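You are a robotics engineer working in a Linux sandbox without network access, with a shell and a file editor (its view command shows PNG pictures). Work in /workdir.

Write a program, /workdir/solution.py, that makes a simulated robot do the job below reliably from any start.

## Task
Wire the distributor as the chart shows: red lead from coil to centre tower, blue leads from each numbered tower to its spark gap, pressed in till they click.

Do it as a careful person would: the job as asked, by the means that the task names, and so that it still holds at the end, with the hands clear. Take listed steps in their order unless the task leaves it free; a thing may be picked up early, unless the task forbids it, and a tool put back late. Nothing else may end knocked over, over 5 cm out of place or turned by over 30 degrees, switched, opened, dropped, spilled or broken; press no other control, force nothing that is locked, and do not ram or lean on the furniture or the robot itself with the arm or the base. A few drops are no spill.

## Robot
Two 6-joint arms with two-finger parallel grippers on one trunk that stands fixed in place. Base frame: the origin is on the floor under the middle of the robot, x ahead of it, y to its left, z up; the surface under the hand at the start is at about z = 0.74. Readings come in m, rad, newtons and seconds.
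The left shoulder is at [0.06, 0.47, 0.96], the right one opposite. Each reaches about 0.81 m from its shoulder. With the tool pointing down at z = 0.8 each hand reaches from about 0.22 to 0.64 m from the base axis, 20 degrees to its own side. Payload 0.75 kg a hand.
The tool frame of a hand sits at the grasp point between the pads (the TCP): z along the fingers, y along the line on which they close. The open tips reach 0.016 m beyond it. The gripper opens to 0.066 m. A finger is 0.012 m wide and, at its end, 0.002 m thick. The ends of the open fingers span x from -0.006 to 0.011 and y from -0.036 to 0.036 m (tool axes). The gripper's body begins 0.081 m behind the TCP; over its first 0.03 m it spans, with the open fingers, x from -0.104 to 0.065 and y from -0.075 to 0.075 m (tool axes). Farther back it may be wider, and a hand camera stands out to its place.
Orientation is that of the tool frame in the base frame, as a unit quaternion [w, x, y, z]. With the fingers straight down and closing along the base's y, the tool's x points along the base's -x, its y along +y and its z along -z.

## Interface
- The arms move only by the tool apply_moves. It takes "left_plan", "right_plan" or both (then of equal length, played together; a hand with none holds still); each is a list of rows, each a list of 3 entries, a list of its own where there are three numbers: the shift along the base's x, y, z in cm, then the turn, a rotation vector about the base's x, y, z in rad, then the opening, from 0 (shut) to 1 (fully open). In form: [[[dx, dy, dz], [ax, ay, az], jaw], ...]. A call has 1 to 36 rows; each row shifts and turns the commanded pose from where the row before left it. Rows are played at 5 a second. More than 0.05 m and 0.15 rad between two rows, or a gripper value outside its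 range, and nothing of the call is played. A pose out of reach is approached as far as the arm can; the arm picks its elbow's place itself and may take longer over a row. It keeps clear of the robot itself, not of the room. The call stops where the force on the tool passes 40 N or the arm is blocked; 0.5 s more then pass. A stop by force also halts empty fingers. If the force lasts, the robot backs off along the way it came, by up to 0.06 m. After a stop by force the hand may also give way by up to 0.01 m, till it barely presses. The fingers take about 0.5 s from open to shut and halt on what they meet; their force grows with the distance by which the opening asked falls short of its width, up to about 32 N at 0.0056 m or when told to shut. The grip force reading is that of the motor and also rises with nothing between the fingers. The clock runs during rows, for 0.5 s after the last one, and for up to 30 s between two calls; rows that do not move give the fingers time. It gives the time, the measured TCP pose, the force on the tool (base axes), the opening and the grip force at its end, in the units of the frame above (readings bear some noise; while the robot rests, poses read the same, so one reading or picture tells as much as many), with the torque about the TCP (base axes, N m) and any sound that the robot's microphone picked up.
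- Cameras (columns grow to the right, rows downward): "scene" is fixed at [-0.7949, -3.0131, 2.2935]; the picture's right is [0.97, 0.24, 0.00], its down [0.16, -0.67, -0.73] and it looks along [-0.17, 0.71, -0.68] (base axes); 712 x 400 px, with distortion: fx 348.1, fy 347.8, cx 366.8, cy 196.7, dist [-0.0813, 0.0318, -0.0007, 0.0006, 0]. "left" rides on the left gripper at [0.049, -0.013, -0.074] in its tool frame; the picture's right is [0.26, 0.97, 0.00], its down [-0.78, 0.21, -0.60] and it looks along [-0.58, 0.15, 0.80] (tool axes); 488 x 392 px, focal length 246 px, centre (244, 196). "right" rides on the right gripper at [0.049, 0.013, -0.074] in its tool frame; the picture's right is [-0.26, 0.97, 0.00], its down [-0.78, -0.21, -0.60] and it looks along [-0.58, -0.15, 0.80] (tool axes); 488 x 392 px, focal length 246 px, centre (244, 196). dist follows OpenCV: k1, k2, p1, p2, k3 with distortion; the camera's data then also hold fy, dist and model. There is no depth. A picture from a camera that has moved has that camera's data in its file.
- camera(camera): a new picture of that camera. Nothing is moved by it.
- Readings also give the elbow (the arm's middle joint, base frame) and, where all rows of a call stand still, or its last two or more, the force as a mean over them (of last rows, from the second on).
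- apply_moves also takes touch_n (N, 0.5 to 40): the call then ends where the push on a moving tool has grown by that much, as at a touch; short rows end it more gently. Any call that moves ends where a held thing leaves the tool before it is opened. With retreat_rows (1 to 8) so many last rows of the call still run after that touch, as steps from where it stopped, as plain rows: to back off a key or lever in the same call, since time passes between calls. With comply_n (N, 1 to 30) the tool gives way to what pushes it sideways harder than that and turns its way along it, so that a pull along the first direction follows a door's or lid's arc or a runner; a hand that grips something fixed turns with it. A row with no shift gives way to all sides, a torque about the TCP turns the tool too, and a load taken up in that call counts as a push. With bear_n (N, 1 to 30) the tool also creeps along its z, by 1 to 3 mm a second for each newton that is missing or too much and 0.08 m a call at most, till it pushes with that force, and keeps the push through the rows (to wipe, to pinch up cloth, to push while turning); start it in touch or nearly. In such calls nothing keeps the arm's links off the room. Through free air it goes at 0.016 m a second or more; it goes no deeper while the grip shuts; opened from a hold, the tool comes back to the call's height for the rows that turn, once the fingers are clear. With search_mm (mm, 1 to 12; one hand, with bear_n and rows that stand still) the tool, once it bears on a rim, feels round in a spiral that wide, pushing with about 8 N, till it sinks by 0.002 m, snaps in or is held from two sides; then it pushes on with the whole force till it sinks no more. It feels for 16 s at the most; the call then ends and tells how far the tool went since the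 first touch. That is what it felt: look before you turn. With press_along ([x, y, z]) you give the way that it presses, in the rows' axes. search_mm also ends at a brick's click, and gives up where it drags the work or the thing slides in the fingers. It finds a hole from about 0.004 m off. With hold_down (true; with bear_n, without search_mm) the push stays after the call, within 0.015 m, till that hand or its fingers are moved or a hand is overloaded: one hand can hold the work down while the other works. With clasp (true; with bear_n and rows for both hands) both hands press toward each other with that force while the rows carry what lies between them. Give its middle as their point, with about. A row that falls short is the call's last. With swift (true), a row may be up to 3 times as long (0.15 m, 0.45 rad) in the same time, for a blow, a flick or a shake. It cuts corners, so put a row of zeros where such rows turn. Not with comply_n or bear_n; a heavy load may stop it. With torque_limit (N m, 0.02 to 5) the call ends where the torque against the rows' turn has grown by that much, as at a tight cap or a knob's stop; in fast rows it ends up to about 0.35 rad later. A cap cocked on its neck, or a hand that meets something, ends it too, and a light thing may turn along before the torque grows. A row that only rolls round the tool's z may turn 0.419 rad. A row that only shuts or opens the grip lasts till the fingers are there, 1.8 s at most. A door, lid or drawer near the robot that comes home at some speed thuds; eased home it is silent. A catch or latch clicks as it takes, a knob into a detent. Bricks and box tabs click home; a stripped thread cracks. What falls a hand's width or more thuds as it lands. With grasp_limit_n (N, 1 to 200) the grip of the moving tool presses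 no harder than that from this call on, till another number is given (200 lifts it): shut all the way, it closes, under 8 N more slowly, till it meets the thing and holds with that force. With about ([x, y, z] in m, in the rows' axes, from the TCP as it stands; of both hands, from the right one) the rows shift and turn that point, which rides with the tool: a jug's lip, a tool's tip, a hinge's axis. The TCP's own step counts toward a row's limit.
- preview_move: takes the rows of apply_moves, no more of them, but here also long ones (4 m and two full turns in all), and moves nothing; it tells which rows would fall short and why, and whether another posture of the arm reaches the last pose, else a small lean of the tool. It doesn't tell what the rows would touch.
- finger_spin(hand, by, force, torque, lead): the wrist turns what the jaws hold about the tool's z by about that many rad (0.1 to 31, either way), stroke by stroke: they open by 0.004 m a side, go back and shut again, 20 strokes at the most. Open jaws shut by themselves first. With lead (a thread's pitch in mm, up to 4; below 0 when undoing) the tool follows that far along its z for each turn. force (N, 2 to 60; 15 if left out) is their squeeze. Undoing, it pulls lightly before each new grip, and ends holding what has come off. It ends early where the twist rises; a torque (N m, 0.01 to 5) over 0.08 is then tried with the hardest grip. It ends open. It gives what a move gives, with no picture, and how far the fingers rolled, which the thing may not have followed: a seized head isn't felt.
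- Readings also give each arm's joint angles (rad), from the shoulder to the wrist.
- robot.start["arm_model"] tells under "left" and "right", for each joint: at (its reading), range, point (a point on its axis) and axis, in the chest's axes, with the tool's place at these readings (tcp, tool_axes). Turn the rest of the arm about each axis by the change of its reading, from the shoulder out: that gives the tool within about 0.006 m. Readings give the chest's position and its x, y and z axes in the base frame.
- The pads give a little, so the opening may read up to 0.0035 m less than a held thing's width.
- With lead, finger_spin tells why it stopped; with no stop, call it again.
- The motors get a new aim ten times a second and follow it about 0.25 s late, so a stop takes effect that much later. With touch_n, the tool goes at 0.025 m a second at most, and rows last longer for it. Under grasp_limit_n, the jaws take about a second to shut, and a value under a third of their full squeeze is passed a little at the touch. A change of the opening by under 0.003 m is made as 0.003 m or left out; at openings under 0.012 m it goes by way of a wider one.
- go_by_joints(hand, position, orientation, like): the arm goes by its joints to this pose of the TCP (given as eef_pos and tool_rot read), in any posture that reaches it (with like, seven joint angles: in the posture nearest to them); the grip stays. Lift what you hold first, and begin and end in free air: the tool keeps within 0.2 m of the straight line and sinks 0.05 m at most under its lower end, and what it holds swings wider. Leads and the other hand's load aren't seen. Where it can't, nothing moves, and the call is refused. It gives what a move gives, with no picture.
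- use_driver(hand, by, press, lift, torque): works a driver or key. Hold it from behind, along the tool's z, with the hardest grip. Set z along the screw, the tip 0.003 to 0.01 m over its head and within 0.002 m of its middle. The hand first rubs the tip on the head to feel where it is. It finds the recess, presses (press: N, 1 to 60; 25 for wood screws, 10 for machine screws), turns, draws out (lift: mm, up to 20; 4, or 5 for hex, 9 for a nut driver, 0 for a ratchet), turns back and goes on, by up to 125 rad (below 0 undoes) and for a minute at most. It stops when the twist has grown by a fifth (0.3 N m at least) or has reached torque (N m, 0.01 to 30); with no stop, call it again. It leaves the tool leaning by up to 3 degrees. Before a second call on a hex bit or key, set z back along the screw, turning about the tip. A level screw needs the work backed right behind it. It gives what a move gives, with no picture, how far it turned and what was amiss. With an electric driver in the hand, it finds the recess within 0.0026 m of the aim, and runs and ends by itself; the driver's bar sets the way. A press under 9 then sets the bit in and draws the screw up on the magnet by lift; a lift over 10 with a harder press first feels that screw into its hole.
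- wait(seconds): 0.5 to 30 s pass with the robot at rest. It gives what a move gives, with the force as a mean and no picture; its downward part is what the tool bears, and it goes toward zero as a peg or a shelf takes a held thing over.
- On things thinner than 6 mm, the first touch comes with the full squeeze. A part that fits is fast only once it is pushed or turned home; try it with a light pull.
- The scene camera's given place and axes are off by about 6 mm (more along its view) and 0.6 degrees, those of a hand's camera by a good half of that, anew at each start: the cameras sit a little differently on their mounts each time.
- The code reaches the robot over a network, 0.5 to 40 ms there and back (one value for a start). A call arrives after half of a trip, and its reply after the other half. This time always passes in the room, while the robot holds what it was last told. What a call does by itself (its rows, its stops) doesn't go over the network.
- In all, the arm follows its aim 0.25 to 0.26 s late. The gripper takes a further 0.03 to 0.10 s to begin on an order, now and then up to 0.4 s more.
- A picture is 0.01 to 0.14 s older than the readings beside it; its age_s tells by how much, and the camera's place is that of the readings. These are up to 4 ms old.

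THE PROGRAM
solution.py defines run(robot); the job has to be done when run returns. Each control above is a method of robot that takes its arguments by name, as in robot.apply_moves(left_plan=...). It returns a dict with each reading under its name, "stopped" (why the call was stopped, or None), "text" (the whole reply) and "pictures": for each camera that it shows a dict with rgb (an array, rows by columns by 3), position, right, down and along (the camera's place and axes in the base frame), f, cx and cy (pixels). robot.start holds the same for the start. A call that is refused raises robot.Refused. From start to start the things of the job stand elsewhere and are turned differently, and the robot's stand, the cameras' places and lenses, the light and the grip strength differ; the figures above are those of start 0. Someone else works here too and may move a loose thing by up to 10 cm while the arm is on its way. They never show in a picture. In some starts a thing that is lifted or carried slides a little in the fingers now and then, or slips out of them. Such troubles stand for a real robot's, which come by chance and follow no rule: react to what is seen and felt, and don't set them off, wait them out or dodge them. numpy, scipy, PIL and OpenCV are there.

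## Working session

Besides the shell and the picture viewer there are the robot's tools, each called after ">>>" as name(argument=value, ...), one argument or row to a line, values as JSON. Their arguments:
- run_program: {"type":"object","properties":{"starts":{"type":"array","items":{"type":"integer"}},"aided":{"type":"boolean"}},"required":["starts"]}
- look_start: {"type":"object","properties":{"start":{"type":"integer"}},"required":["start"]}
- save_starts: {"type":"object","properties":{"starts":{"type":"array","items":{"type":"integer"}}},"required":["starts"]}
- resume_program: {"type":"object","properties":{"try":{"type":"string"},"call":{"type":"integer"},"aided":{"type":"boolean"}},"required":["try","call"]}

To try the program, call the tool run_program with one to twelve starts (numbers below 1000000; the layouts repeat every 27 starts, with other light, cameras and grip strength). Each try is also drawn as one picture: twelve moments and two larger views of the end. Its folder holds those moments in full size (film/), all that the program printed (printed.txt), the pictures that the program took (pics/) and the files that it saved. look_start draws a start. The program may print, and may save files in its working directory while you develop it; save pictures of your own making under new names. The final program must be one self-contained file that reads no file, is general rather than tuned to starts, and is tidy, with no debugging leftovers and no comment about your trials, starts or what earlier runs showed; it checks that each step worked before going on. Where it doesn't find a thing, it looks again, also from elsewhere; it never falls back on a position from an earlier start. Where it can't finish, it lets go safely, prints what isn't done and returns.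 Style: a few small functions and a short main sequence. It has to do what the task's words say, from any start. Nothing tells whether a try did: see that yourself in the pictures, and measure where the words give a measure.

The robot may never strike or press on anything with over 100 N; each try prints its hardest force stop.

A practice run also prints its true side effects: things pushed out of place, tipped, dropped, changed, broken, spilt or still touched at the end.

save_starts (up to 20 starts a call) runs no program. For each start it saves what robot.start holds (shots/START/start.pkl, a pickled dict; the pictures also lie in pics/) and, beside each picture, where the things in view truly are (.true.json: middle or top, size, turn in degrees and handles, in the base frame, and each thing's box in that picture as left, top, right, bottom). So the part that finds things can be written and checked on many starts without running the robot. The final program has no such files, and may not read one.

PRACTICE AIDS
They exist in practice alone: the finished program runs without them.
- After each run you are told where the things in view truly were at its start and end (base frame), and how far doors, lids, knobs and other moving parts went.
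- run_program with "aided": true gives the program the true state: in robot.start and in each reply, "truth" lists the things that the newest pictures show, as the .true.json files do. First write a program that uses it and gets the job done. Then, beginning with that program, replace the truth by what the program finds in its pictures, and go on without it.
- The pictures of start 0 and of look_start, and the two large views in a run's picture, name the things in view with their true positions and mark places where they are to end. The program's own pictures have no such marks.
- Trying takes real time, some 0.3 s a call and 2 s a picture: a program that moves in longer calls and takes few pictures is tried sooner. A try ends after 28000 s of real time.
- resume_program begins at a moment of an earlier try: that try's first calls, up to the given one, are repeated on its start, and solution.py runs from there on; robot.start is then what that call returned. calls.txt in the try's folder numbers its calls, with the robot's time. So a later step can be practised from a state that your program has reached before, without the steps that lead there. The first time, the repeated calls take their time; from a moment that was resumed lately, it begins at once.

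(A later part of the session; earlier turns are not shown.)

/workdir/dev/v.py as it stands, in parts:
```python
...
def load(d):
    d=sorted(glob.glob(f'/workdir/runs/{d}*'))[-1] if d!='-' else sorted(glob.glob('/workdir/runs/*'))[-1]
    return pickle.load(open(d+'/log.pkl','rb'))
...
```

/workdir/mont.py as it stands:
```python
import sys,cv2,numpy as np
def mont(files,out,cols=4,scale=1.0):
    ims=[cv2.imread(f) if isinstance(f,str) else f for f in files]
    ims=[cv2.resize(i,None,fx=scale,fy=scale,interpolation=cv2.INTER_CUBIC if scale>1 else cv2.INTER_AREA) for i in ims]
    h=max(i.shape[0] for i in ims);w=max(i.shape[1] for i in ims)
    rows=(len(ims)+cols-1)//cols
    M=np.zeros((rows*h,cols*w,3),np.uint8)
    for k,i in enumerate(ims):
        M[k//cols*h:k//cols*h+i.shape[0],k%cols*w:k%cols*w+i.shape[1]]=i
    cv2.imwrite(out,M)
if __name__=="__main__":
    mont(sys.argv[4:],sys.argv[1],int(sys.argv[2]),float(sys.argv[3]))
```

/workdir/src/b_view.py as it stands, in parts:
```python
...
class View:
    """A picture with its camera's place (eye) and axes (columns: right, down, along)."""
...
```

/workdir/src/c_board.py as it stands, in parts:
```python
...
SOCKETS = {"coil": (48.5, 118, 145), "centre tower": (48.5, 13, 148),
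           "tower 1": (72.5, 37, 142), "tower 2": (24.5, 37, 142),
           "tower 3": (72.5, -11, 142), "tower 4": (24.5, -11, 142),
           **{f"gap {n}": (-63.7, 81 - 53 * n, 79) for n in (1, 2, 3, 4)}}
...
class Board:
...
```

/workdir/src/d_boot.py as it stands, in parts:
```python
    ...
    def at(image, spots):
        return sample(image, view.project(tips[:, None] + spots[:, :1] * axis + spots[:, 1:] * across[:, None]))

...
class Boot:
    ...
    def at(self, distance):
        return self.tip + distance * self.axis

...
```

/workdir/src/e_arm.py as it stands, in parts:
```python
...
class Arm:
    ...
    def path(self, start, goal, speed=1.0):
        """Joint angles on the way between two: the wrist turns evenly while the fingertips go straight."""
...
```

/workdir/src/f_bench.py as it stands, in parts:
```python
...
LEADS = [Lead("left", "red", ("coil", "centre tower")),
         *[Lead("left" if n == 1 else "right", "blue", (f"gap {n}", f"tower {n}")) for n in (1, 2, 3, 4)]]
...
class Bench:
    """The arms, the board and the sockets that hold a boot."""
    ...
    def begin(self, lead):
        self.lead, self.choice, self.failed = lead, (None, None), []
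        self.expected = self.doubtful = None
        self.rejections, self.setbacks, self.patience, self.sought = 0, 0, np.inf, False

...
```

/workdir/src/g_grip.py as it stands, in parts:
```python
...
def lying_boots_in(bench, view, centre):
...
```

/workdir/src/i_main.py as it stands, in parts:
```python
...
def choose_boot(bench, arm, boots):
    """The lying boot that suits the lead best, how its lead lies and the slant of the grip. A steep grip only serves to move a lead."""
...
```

View /workdir/tmp/m1.png

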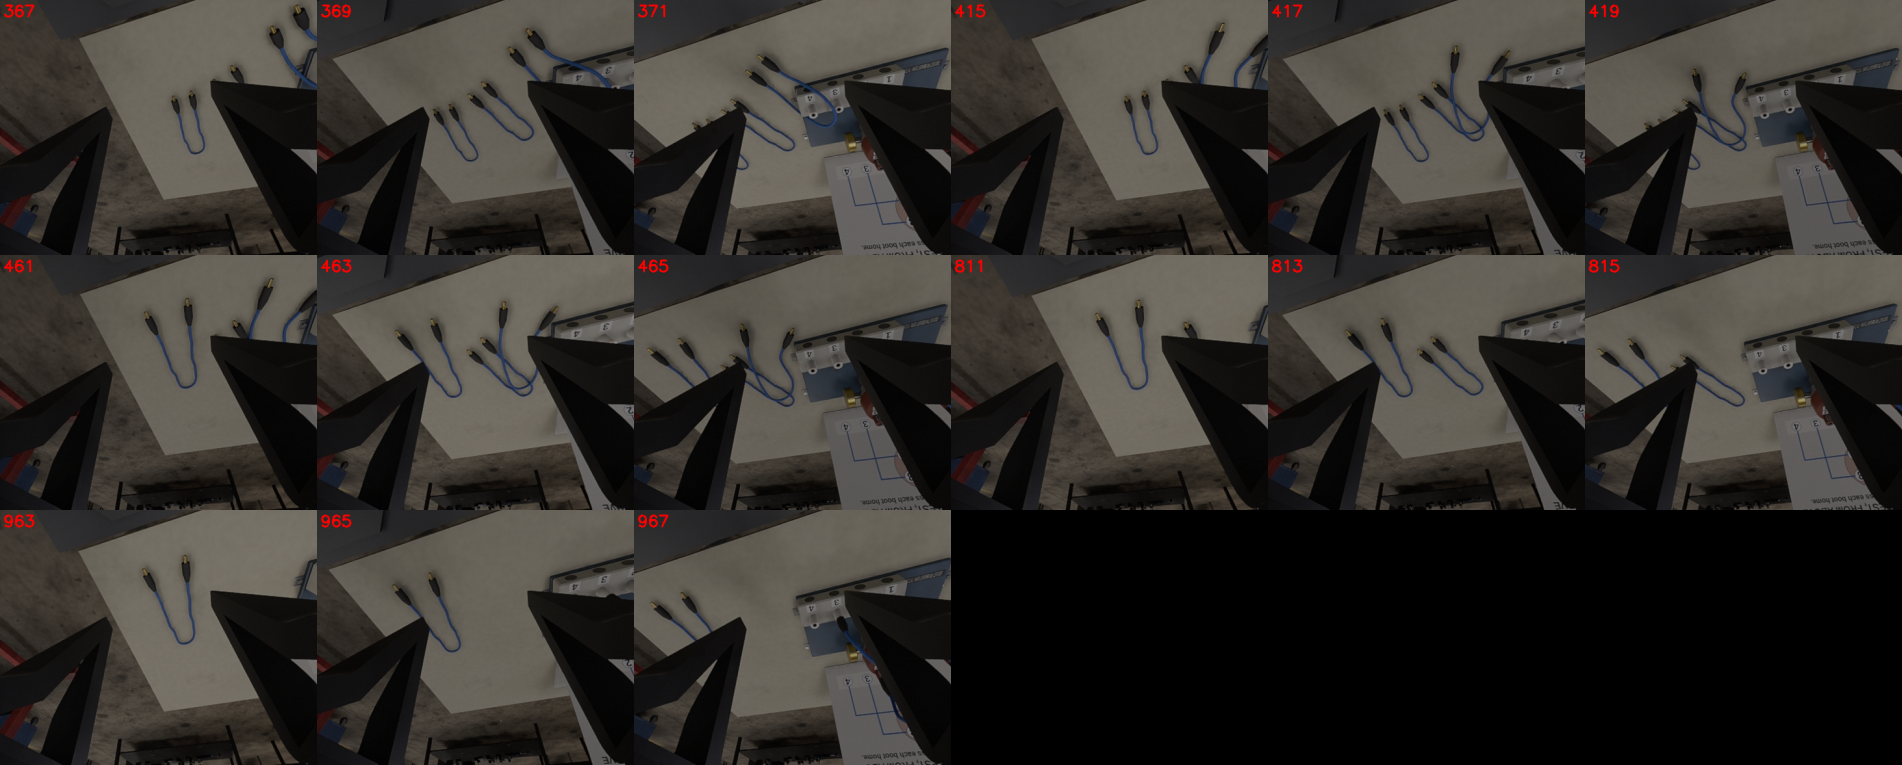

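```bash
cd /workdir && cat > tmp/ch.py <<'E'
import json,sys,cv2,numpy as np,pickle,importlib
sys.path.insert(0,'/workdir')
for mod in ('final_v3','final_v4'):
    S=importlib.import_module(mod)
    class R: start=pickle.load(open('/workdir/shots/1/start.pkl','rb')); Refused=Exception
    b=S.Bench(R); c=np.array(S.SOCKETS['centre tower'])*S.MM; b.board=S.Board(0.48-c[0],0-c[1],0)
    b.plugged=('coil','centre tower','gap 1','tower 1','gap 2','tower 2'); b.begin(S.LEADS[3]); b.busy=b.right
    f='/workdir/runs/069_start244/pics/576_right.json'
    d=json.load(open(f)); d['rgb']=cv2.imread(f[:-4]+'png')[...,::-1]
    boots=list(S.lying_boots_in(b,S.View(d),np.array([0.37,-0.31,S.TABLE+0.009])))
    for awk in [x for x in boots if x.tip[0]<0.3]:
        b.awkward=[awk.tip]
        boot,lie,tilt=S.choose_boot(b,b.right,boots)
        print(mod,'awkward',awk.at(.027).round(2),'-> takes',boot.at(.027).round(2),'tangled',boot.tangled,round(tilt/S.DEG))
E
python tmp/ch.py; python - <<'E'
import glob,cv2,numpy as np,sys
sys.path.insert(0,'/workdir')
from mont import mont
run='070_start244'
fs=sorted(glob.glob(f'/workdir/runs/{run}/pics/*.png'),key=lambda f:int(f.split('/')[-1].split('_')[0]))[3:]
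calls=[int(l.split()[0]) for l in open(f'/workdir/runs/{run}/calls.txt') if l.strip().endswith('camera')]
out=[]
for end in (565,642,672):
    for c,f in [(c,f) for c,f in zip(calls,fs) if c<end][-4:]:
        im=cv2.imread(f); im=np.clip(im*(230/np.percentile(im,95)),0,255).astype(np.uint8); cv2.putText(im,f'c{c} '+f.split('/')[-1][:-4],(5,25),0,0.8,(0,0,255),2); out.append(im)
mont(out,'/workdir/tmp/m.png',4,0.9)
E
```

```text
final_v3 awkward [ 0.25 -0.55  0.75] -> takes [ 0.26 -0.46  0.75] tangled False 38
final_v3 awkward [ 0.26 -0.46  0.75] -> takes [ 0.39 -0.45  0.75] tangled False 38
final_v4 awkward [ 0.25 -0.55  0.75] -> takes [ 0.26 -0.46  0.75] tangled False 38
final_v4 awkward [ 0.26 -0.46  0.75] -> takes [ 0.25 -0.55  0.75] tangled False 38
```

View /workdir/tmp/m.png

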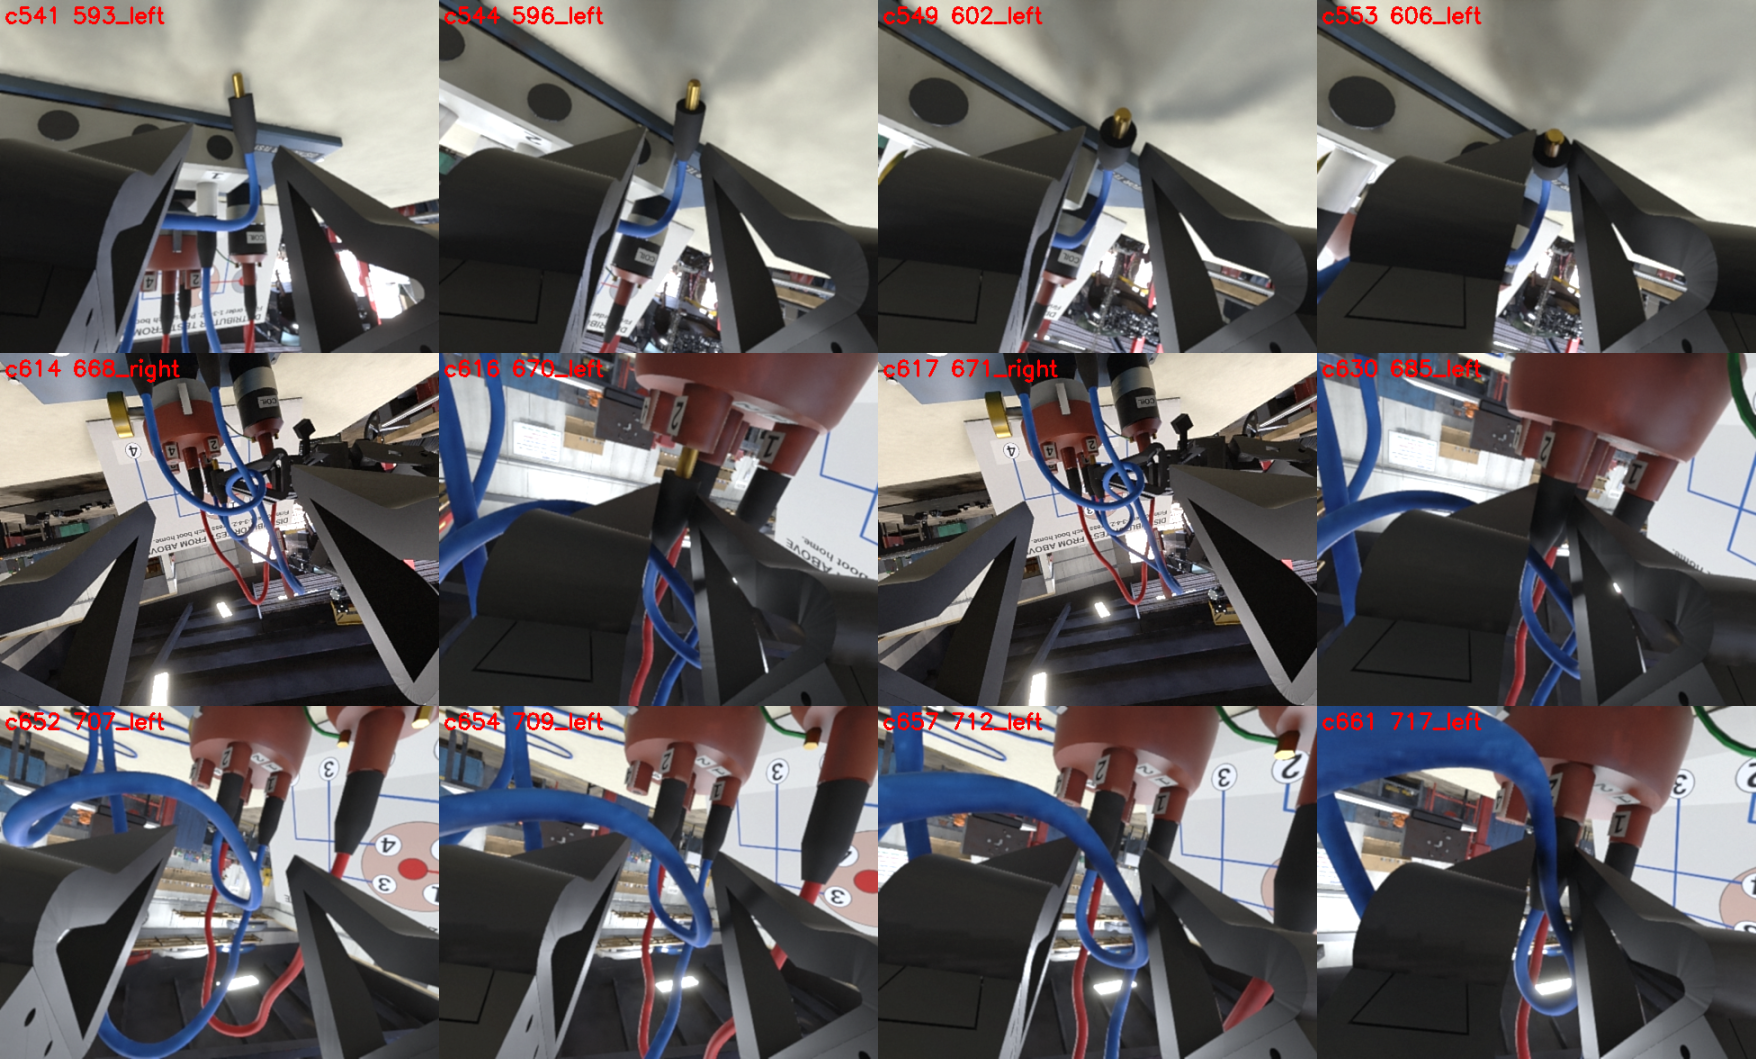

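>>> run_program(
  starts=[247,250,253,256,259,262,265,268,270,272],
  aided=false,
)

```text
start 247: the program ran to its end; ended at 1189 s after 786 calls; force stops 0; side effects: none; picture: runs/071_start247/film.png
truly, at the start (base frame, m): red ignition lead middle [0.457, 0.191, 0.744]; lead boot middle [0.349, 0.186, 0.748], turned -75.0 degrees; lead boot middle [0.361, 0.143, 0.748], turned -75.0 degrees; blue ignition lead middle [0.467, 0.293, 0.744]; lead boot middle [0.343, 0.302, 0.748], turned -84.0 degrees; lead boot middle [0.347, 0.258, 0.748], turned -84.0 degrees; blue ignition lead middle [0.488, -0.337, 0.744]; lead boot middle [0.381, -0.276, 0.748], turned -110.0 degrees; lead boot middle [0.366, -0.317, 0.748], turned -110.0 degrees; blue ignition lead middle [0.484, -0.426, 0.744]; lead boot middle [0.367, -0.384, 0.748], turned -100.0 degrees; lead boot middle [0.36, -0.427, 0.748], turned -100.0 degrees; blue ignition lead middle [0.557, -0.509, 0.744]; lead boot middle [0.436, -0.48, 0.748], turned -93.0 degrees; lead boot middle [0.434, -0.524, 0.748], turned -93.0 degrees
truly, at the end (base frame, m): red ignition lead middle [0.532, 0.0, 1.002]; lead boot middle [0.53, 0.055, 0.899], turned -149.0 degrees; lead boot middle [0.53, -0.05, 0.901], turned -152.0 degrees; blue ignition lead middle [0.468, -0.045, 0.976]; lead boot middle [0.553, -0.026, 0.895], turned -124.0 degrees; lead boot middle [0.418, -0.035, 0.831], turned -126.0 degrees; blue ignition lead middle [0.447, -0.073, 0.974]; lead boot middle [0.506, -0.026, 0.895], turned -64.0 degrees; lead boot middle [0.418, -0.088, 0.831], turned -26.0 degrees; blue ignition lead middle [0.467, -0.11, 0.976]; lead boot middle [0.418, -0.141, 0.831], turned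 -15.0 degrees; lead boot middle [0.554, -0.074, 0.895], turned -15.0 degrees; blue ignition lead middle [0.446, -0.145, 0.976]; lead boot middle [0.418, -0.194, 0.831], turned 24.0 degrees; lead boot middle [0.506, -0.074, 0.895], turned 17.0 degrees
Trying again, as the left arm did not get through its move (stopped in row 10 (left hand): the held thing left the tool; the commanded pose is now the measured one).
All five leads are in.

start 250: the program ran to its end; ended at 1216 s after 744 calls; force stops 0; side effects: none; picture: runs/071_start250/film.png
truly, at the start (base frame, m): red ignition lead middle [0.325, 0.287, 0.747]; lead boot middle [0.26, 0.26, 0.748], turned -108.0 degrees; lead boot middle [0.285, 0.2, 0.748], turned -99.0 degrees; blue ignition lead middle [0.508, 0.418, 0.744]; lead boot middle [0.384, 0.431, 0.748], turned -86.0 degrees; lead boot middle [0.387, 0.388, 0.748], turned -86.0 degrees; blue ignition lead middle [0.409, -0.151, 0.744]; lead boot middle [0.29, -0.116, 0.748], turned -96.0 degrees; lead boot middle [0.285, -0.16, 0.748], turned -96.0 degrees; blue ignition lead middle [0.381, -0.254, 0.744]; lead boot middle [0.266, -0.207, 0.748], turned -102.0 degrees; lead boot middle [0.257, -0.25, 0.748], turned -102.0 degrees; blue ignition lead middle [0.401, -0.438, 0.744]; lead boot middle [0.305, -0.36, 0.748], turned -119.0 degrees; lead boot middle [0.284, -0.398, 0.748], turned -119.0 degrees; wiring chart middle [0.698, 0.183, 0.873], turned -92.0 degrees
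truly, at the end (base frame, m): red ignition lead middle [0.521, 0.15, 0.963]; lead boot middle [0.481, 0.1, 0.901], turned -114.0 degrees; lead boot middle [0.48, 0.204, 0.898], turned -171.0 degrees; blue ignition lead middle [0.41, 0.09, 0.966]; lead boot middle [0.503, 0.124, 0.895], turned -91.0 degrees; lead boot middle [0.368, 0.115, 0.831], turned -126.0 degrees; blue ignition lead middle [0.395, 0.006, 0.976]; lead boot middle [0.368, -0.044, 0.831], turned 10.0 degrees; lead boot middle [0.456, 0.076, 0.895], turned 13.0 degrees; blue ignition lead middle [0.425, 0.06, 0.955]; lead boot middle [0.368, 0.062, 0.831], turned -51.0 degrees; lead boot middle [0.456, 0.125, 0.895], turned -103.0 degrees; blue ignition lead middle [0.418, 0.041, 0.976]; lead boot middle [0.368, 0.009, 0.831], turned -12.0 degrees; lead boot middle [0.504, 0.076, 0.895], turned -15.0 degrees
All five leads are in.

start 253: the program ran to its end; ended at 1335 s after 774 calls; force stops 0; side effects: none; picture: runs/071_start253/film.png
truly, at the start (base frame, m): red ignition lead middle [0.394, 0.331, 0.744]; lead boot middle [0.313, 0.385, 0.748], turned -128.0 degrees; blue ignition lead middle [0.515, 0.425, 0.745]; lead boot middle [0.397, 0.461, 0.748], turned -99.0 degrees; lead boot middle [0.392, 0.421, 0.749], turned -95.0 degrees; blue ignition lead middle [0.416, -0.067, 0.744]; lead boot middle [0.292, -0.049, 0.748], turned -84.0 degrees; lead boot middle [0.296, -0.093, 0.748], turned -84.0 degrees; blue ignition lead middle [0.514, -0.227, 0.744]; lead boot middle [0.392, -0.202, 0.748], turned -91.0 degrees; blue ignition lead middle [0.506, -0.315, 0.744]; lead boot middle [0.383, -0.296, 0.748], turned -89.0 degrees; lead boot middle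 [0.384, -0.34, 0.748], turned -89.0 degrees; wiring chart middle [0.674, 0.231, 0.874], turned -98.0 degrees
truly, at the end (base frame, m): red ignition lead middle [0.508, 0.193, 0.989]; lead boot middle [0.48, 0.15, 0.901], turned -103.0 degrees; lead boot middle [0.48, 0.254, 0.898], turned 177.0 degrees; blue ignition lead middle [0.426, 0.144, 0.973]; lead boot middle [0.504, 0.174, 0.895], turned -129.0 degrees; lead boot middle [0.369, 0.165, 0.832], turned -147.0 degrees; blue ignition lead middle [0.403, 0.054, 0.976]; lead boot middle [0.368, 0.006, 0.831], turned 10.0 degrees; lead boot middle [0.456, 0.125, 0.895], turned 5.0 degrees; blue ignition lead middle [0.396, 0.118, 0.965]; lead boot middle [0.368, 0.112, 0.831], turned -52.0 degrees; lead boot middle [0.456, 0.174, 0.895], turned -102.0 degrees; blue ignition lead middle [0.413, 0.093, 0.975]; lead boot middle [0.368, 0.059, 0.831], turned -9.0 degrees; lead boot middle [0.503, 0.125, 0.895], turned -28.0 degrees
Trying again, as the lead hangs awkwardly from this boot.
All five leads are in.

start 256: the program ran to its end; ended at 1475 s after 874 calls; force stops 2, the hardest at 40 N; side effects: none; picture: runs/071_start256/film.png
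truly, at the start (base frame, m): red ignition lead middle [0.314, 0.239, 0.745]; lead boot middle [0.208, 0.25, 0.748], turned -85.0 degrees; lead boot middle [0.211, 0.213, 0.748], turned -87.0 degrees; blue ignition lead middle [0.412, 0.364, 0.744]; lead boot middle [0.29, 0.387, 0.748], turned -91.0 degrees; lead boot middle [0.289, 0.343, 0.748], turned -91.0 degrees; blue ignition lead middle [0.394, -0.138, 0.752]; lead boot middle [0.276, -0.174, 0.748], turned -62.0 degrees; lead boot middle [0.297, -0.213, 0.748], turned -62.0 degrees; blue ignition lead middle [0.399, -0.241, 0.744]; lead boot middle [0.278, -0.269, 0.748], turned -67.0 degrees; lead boot middle [0.295, -0.309, 0.748], turned -67.0 degrees; blue ignition lead middle [0.326, -0.284, 0.755]; lead boot middle [0.211, -0.315, 0.748], turned -83.0 degrees; wiring chart middle [0.637, 0.113, 0.873], turned -73.0 degrees
truly, at the end (base frame, m): red ignition lead middle [0.434, 0.1, 1.002]; lead boot middle [0.43, 0.154, 0.898], turned -150.0 degrees; lead boot middle [0.43, 0.05, 0.901], turned -150.0 degrees; blue ignition lead middle [0.375, 0.051, 0.973]; lead boot middle [0.454, 0.074, 0.895], turned -90.0 degrees; lead boot middle [0.319, 0.065, 0.831], turned -126.0 degrees; blue ignition lead middle [0.356, -0.051, 0.978]; lead boot middle [0.318, -0.094, 0.831], turned 21.0 degrees; lead boot middle [0.406, 0.026, 0.895], turned 19.0 degrees; blue ignition lead middle [0.365, -0.009, 0.976]; lead boot middle [0.318, -0.041, 0.831], turned -9.0 degrees; lead boot middle [0.454, 0.026, 0.895], turned 1.0 degrees; blue ignition lead middle [0.347, 0.021, 0.963]; lead boot middle [0.318, 0.012, 0.832], turned -47.0 degrees; lead boot middle [0.406, 0.074, 0.895], turned -101.0 degrees
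Trying again, as the lead hangs awkwardly from this boot.
Trying again, as the lead hangs awkwardly from this boot.
Trying again, as the left arm did not get through its move (stopped in row 27 (left hand): the force on the tool passed its limit at 40 N (the readings are from after the stop); the commanded pose is now the measured one).
Trying again, as something is in the left hand's way.
All five leads are in.

start 259: the program ran to its end; ended at 1187 s after 730 calls; force stops 0; side effects: none; picture: runs/071_start259/film.png
truly, at the start (base frame, m): red ignition lead middle [0.344, 0.338, 0.744]; lead boot middle [0.237, 0.338, 0.748], turned -78.0 degrees; lead boot middle [0.246, 0.295, 0.748], turned -79.0 degrees; blue ignition lead middle [0.491, 0.499, 0.744]; lead boot middle [0.37, 0.472, 0.748], turned -67.0 degrees; lead boot middle [0.387, 0.431, 0.748], turned -67.0 degrees; blue ignition lead middle [0.39, -0.096, 0.748]; lead boot middle [0.275, -0.061, 0.748], turned -61.0 degrees; lead boot middle [0.3, -0.109, 0.749], turned -55.0 degrees; blue ignition lead middle [0.483, -0.261, 0.744]; lead boot middle [0.364, -0.226, 0.748], turned -96.0 degrees; lead boot middle [0.359, -0.27, 0.748], turned -96.0 degrees; blue ignition lead middle [0.454, -0.376, 0.744]; lead boot middle [0.332, -0.354, 0.748], turned -90.0 degrees; lead boot middle [0.332, -0.398, 0.748], turned -90.0 degrees; wiring chart middle [0.701, 0.06, 0.873], turned -109.0 degrees
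truly, at the end (base frame, m): red ignition lead middle [0.486, 0.148, 1.002]; lead boot middle [0.48, 0.205, 0.898], turned -141.0 degrees; lead boot middle [0.48, 0.1, 0.901], turned -139.0 degrees; blue ignition lead middle [0.424, 0.086, 0.969]; lead boot middle [0.504, 0.124, 0.895], turned -122.0 degrees; lead boot middle [0.368, 0.115, 0.831], turned -154.0 degrees; blue ignition lead middle [0.405, 0.06, 0.949]; lead boot middle [0.456, 0.124, 0.895], turned -107.0 degrees; lead boot middle [0.369, 0.062, 0.831], turned -50.0 degrees; blue ignition lead middle [0.417, 0.039, 0.976]; lead boot middle [0.368, 0.009, 0.831], turned -15.0 degrees; lead boot middle [0.504, 0.075, 0.895], turned -14.0 degrees; blue ignition lead middle [0.397, 0.005, 0.976]; lead boot middle [0.368, -0.044, 0.831], turned 19.0 degrees; lead boot middle [0.456, 0.075, 0.895], turned 13.0 degrees
All five leads are in.

start 262: the program ran to its end; ended at 1528 s after 939 calls; force stops 0; side effects: none; picture: runs/071_start262/film.png
truly, at the start (base frame, m): red ignition lead middle [0.381, 0.114, 0.745]; lead boot middle [0.292, 0.13, 0.748], turned -109.0 degrees; lead boot middle [0.277, 0.088, 0.748], turned -107.0 degrees; blue ignition lead middle [0.489, 0.247, 0.747]; lead boot middle [0.404, 0.336, 0.749], turned -126.0 degrees; lead boot middle [0.376, 0.301, 0.749], turned -125.0 degrees; blue ignition lead middle [0.536, -0.348, 0.747]; lead boot middle [0.43, -0.289, 0.748], turned -111.0 degrees; lead boot middle [0.431, -0.291, 0.765], turned -128.0 degrees; blue ignition lead middle [0.486, -0.389, 0.746]; lead boot middle [0.362, -0.376, 0.748], turned -85.0 degrees; lead boot middle [0.367, -0.431, 0.748], turned -81.0 degrees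; blue ignition lead middle [0.498, -0.467, 0.744]; lead boot middle [0.378, -0.499, 0.748], turned -65.0 degrees; lead boot middle [0.396, -0.539, 0.748], turned -65.0 degrees; wiring chart middle [0.664, 0.006, 0.874], turned -86.0 degrees
truly, at the end (base frame, m): red ignition lead middle [0.516, -0.004, 0.98]; lead boot middle [0.48, -0.05, 0.901], turned -128.0 degrees; lead boot middle [0.48, 0.054, 0.898], turned 170.0 degrees; blue ignition lead middle [0.428, -0.07, 0.947]; lead boot middle [0.368, -0.035, 0.831], turned -81.0 degrees; lead boot middle [0.504, -0.026, 0.895], turned -96.0 degrees; blue ignition lead middle [0.396, -0.144, 0.976]; lead boot middle [0.368, -0.194, 0.831], turned 25.0 degrees; lead boot middle [0.456, -0.074, 0.895], turned 20.0 degrees; blue ignition lead middle [0.386, -0.072, 0.965]; lead boot middle [0.456, -0.026, 0.895], turned 51.0 degrees; lead boot middle [0.368, -0.088, 0.831], turned -7.0 degrees; blue ignition lead middle [0.416, -0.108, 0.976]; lead boot middle [0.368, -0.141, 0.831], turned -5.0 degrees; lead boot middle [0.504, -0.074, 0.895], turned 4.0 degrees
Trying again, as the lead hangs awkwardly from this boot.
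Trying again, as the lead hangs awkwardly from this boot.
Trying again, as the lead hangs awkwardly from this boot.
All five leads are in.

start 265: the program ran to its end; ended at 1291 s after 781 calls; force stops 0; side effects: none; picture: runs/071_start265/film.png
truly, at the start (base frame, m): red ignition lead middle [0.542, 0.276, 0.744]; lead boot middle [0.44, 0.243, 0.748], turned -84.0 degrees; blue ignition lead middle [0.568, 0.344, 0.744]; blue ignition lead middle [0.408, -0.127, 0.788]; lead boot middle [0.303, -0.122, 0.749], turned -72.0 degrees; lead boot middle [0.31, -0.168, 0.75], turned -77.0 degrees; blue ignition lead middle [0.447, -0.208, 0.744]; lead boot middle [0.323, -0.206, 0.748], turned -81.0 degrees; lead boot middle [0.33, -0.249, 0.748], turned -81.0 degrees; blue ignition lead middle [0.562, -0.449, 0.744]; lead boot middle [0.446, -0.407, 0.748], turned -120.0 degrees
truly, at the end (base frame, m): red ignition lead middle [0.534, 0.1, 1.002]; lead boot middle [0.53, 0.155, 0.898], turned -145.0 degrees; lead boot middle [0.53, 0.05, 0.901], turned -145.0 degrees; blue ignition lead middle [0.466, 0.059, 0.976]; lead boot middle [0.554, 0.074, 0.895], turned -125.0 degrees; lead boot middle [0.418, 0.065, 0.831], turned -158.0 degrees; blue ignition lead middle [0.506, -0.06, 0.947]; lead boot middle [0.417, -0.094, 0.831], turned 68.0 degrees; lead boot middle [0.506, 0.026, 0.895], turned 81.0 degrees; blue ignition lead middle [0.438, 0.034, 0.969]; lead boot middle [0.506, 0.074, 0.895], turned -17.0 degrees; lead boot middle [0.418, 0.012, 0.831], turned -1.0 degrees; blue ignition lead middle [0.466, -0.007, 0.976]; lead boot middle [0.418, -0.041, 0.831], turned -10.0 degrees; lead boot middle [0.554,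 0.026, 0.895], turned -12.0 degrees
Trying again, as the lead hangs awkwardly from this boot.
All five leads are in.

start 268: the program ran to its end; ended at 1448 s after 869 calls; force stops 0; side effects: none; picture: runs/071_start268/film.png
truly, at the start (base frame, m): red ignition lead middle [0.346, 0.121, 0.745]; lead boot middle [0.274, 0.093, 0.748], turned -115.0 degrees; lead boot middle [0.33, 0.025, 0.748], turned -87.0 degrees; blue ignition lead middle [0.506, 0.344, 0.744]; lead boot middle [0.383, 0.326, 0.748], turned -71.0 degrees; lead boot middle [0.397, 0.284, 0.748], turned -71.0 degrees; blue ignition lead middle [0.451, -0.244, 0.747]; lead boot middle [0.335, -0.216, 0.748], turned -68.0 degrees; lead boot middle [0.355, -0.254, 0.749], turned -65.0 degrees; blue ignition lead middle [0.458, -0.385, 0.744]; lead boot middle [0.34, -0.346, 0.748], turned -98.0 degrees; lead boot middle [0.334, -0.39, 0.748], turned -98.0 degrees; blue ignition lead middle [0.475, -0.536, 0.744]; lead boot middle [0.369, -0.471, 0.748], turned -111.0 degrees; lead boot middle [0.353, -0.512, 0.748], turned -111.0 degrees
truly, at the end (base frame, m): red ignition lead middle [0.576, -0.005, 0.959]; lead boot middle [0.531, -0.051, 0.901], turned -115.0 degrees; lead boot middle [0.53, 0.054, 0.898], turned -177.0 degrees; blue ignition lead middle [0.464, -0.035, 0.976]; lead boot middle [0.553, -0.026, 0.895], turned -129.0 degrees; lead boot middle [0.418, -0.035, 0.831], turned -126.0 degrees; blue ignition lead middle [0.489, -0.121, 0.958]; lead boot middle [0.418, -0.141, 0.831], turned -29.0 degrees; lead boot middle [0.554, -0.074, 0.895], turned -27.0 degrees; blue ignition lead middle [0.447, -0.144, 0.976]; lead boot middle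 [0.418, -0.194, 0.831], turned 4.0 degrees; lead boot middle [0.506, -0.074, 0.895], turned 6.0 degrees; blue ignition lead middle [0.428, -0.056, 0.964]; lead boot middle [0.505, -0.026, 0.896], turned -13.0 degrees; lead boot middle [0.418, -0.088, 0.831], turned 14.0 degrees
Trying again, as the lead hangs awkwardly from this boot.
Trying again, as the lead hangs awkwardly from this boot.
All five leads are in.

start 270: the program ran to its end; ended at 1176 s after 707 calls; force stops 0; side effects: none; picture: runs/071_start270/film.png
truly, at the start (base frame, m): red ignition lead middle [0.365, 0.243, 0.747]; lead boot middle [0.275, 0.212, 0.748], turned -73.0 degrees; lead boot middle [0.272, 0.19, 0.75], turned -67.0 degrees; blue ignition lead middle [0.452, 0.363, 0.744]; lead boot middle [0.333, 0.396, 0.748], turned -95.0 degrees; lead boot middle [0.329, 0.352, 0.748], turned -95.0 degrees; blue ignition lead middle [0.375, -0.177, 0.744]; lead boot middle [0.276, -0.101, 0.748], turned -115.0 degrees; blue ignition lead middle [0.429, -0.263, 0.746]; lead boot middle [0.316, -0.229, 0.75], turned 67.0 degrees; lead boot middle [0.308, -0.263, 0.748], turned 94.0 degrees; blue ignition lead middle [0.403, -0.387, 0.744]; lead boot middle [0.28, -0.39, 0.748], turned -79.0 degrees; lead boot middle [0.285, -0.433, 0.748], turned -78.0 degrees; wiring chart middle [0.699, 0.027, 0.873], turned -79.0 degrees
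truly, at the end (base frame, m): red ignition lead middle [0.481, 0.112, 1.001]; lead boot middle [0.48, 0.154, 0.898], turned -76.0 degrees; lead boot middle [0.48, 0.05, 0.901], turned -80.0 degrees; blue ignition lead middle [0.421, 0.063, 0.977]; lead boot middle [0.504, 0.075, 0.896], turned -140.0 degrees; lead boot middle [0.368, 0.065, 0.831], turned -125.0 degrees; blue ignition lead middle [0.389, 0.027, 0.975]; lead boot middle [0.456, 0.074, 0.895], turned -149.0 degrees; lead boot middle [0.368, 0.012, 0.831], turned -59.0 degrees; blue ignition lead middle [0.387, -0.04, 0.96]; lead boot middle [0.368, -0.093, 0.831], turned -165.0 degrees; lead boot middle [0.456, 0.026, 0.895], turned -172.0 degrees; blue ignition lead middle [0.418, -0.008, 0.976]; lead boot middle [0.368, -0.041, 0.831], turned -15.0 degrees; lead boot middle [0.504, 0.026, 0.895], turned -11.0 degrees
All five leads are in.

start 272: the program ran to its end; ended at 1190 s after 739 calls; force stops 0; side effects: none; picture: runs/071_start272/film.png
truly, at the start (base frame, m): red ignition lead middle [0.464, 0.357, 0.744]; lead boot middle [0.357, 0.362, 0.748], turned -80.0 degrees; lead boot middle [0.365, 0.318, 0.748], turned -80.0 degrees; blue ignition lead middle [0.341, 0.532, 0.744]; lead boot middle [0.225, 0.487, 0.748], turned -58.0 degrees; lead boot middle [0.248, 0.449, 0.748], turned -58.0 degrees; blue ignition lead middle [0.437, -0.144, 0.746]; lead boot middle [0.311, -0.147, 0.748], turned -77.0 degrees; lead boot middle [0.331, -0.213, 0.755], turned -67.0 degrees; blue ignition lead middle [0.319, -0.19, 0.744]; lead boot middle [0.199, -0.167, 0.748], turned -89.0 degrees; lead boot middle [0.196, -0.212, 0.748], turned -91.0 degrees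; blue ignition lead middle [0.444, -0.36, 0.744]; lead boot middle [0.32, -0.372, 0.748], turned -74.0 degrees; lead boot middle [0.332, -0.414, 0.748], turned -74.0 degrees; wiring chart middle [0.629, -0.031, 0.873], turned -92.0 degrees
truly, at the end (base frame, m): red ignition lead middle [0.435, 0.15, 1.002]; lead boot middle [0.43, 0.205, 0.898], turned -140.0 degrees; lead boot middle [0.43, 0.1, 0.901], turned -134.0 degrees; blue ignition lead middle [0.358, 0.094, 0.965]; lead boot middle [0.454, 0.124, 0.895], turned -83.0 degrees; lead boot middle [0.318, 0.115, 0.831], turned -126.0 degrees; blue ignition lead middle [0.367, 0.042, 0.976]; lead boot middle [0.318, 0.009, 0.831], turned -10.0 degrees; lead boot middle [0.454, 0.076, 0.895], turned -6.0 degrees; blue ignition lead middle [0.346, 0.007, 0.976]; lead boot middle [0.318, -0.044, 0.831], turned 25.0 degrees; lead boot middle [0.406, 0.076, 0.895], turned 25.0 degrees; blue ignition lead middle [0.366, 0.06, 0.961]; lead boot middle [0.319, 0.062, 0.831], turned -51.0 degrees; lead boot middle [0.406, 0.124, 0.895], turned -109.0 degrees
All five leads are in.
```

View /workdir/runs/071_start256/film.png

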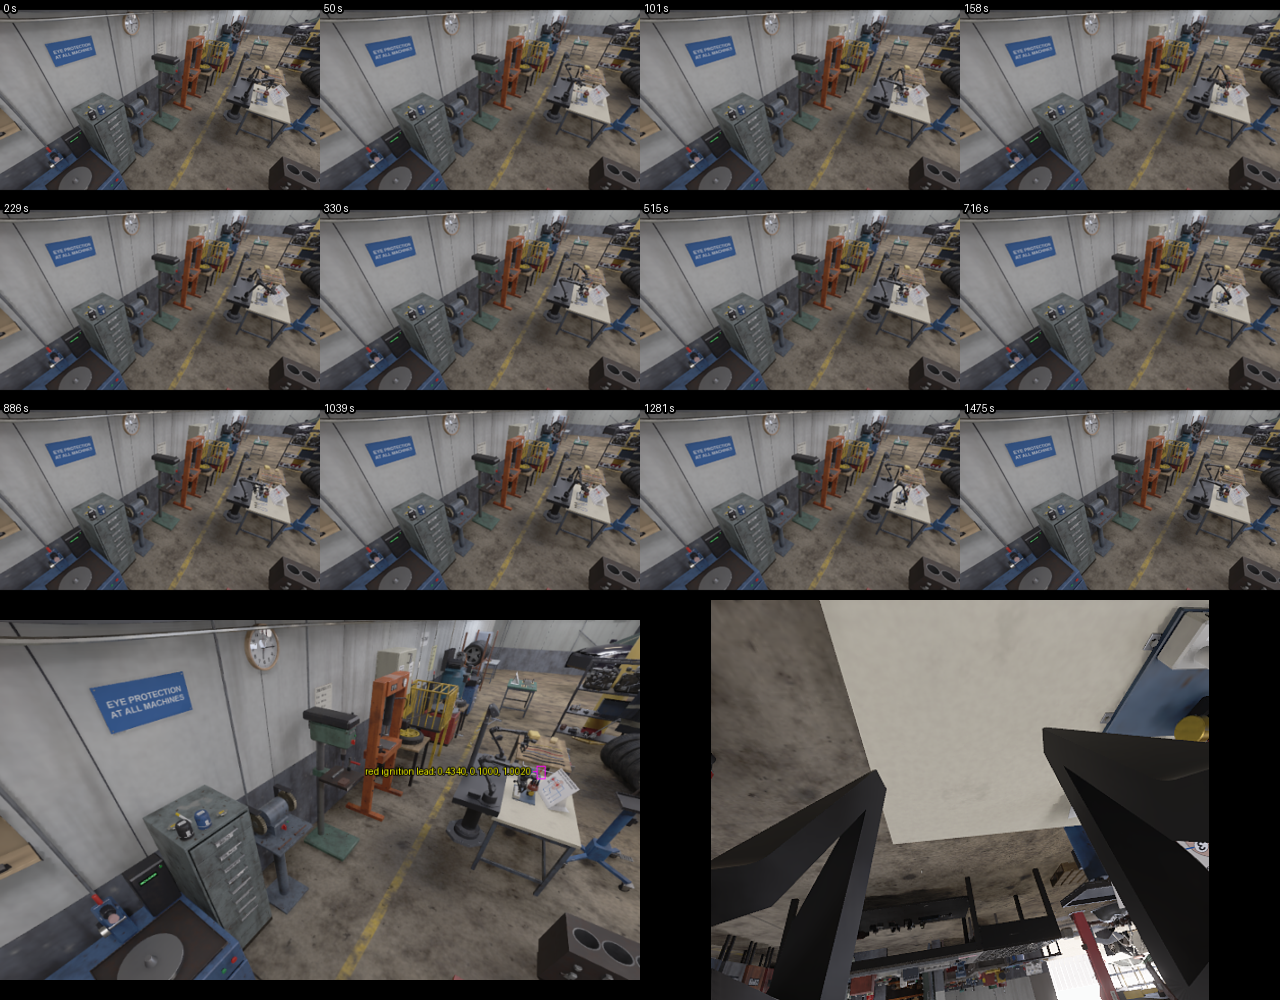

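```bash
cd /workdir && cmp solution.py runs/071_start256/solution.py && cmp solution.py final_v4.py && echo "same as tried" && grep -n "^import\|^from" solution.py && grep -n "print(" solution.py; grep -nci "open(\|pickle\|truth\|imwrite\|debug\|todo" solution.py
```

```text
same as tried
7:import re
8:from collections import namedtuple
9:from contextlib import contextmanager, suppress
10:from functools import cached_property, lru_cache
11:from itertools import combinations, product
13:import cv2
14:import numpy as np
15:from scipy.optimize import least_squares
16:from scipy.spatial.distance import cdist
17:from scipy.spatial.transform import Rotation
2088:            print(f"Trying again, as {trouble}.")
2113:        print(f"Stopped: {trouble}")
2115:    print(f"Not wired: {', '.join(empty)}" if empty else "All five leads are in.")
0
```

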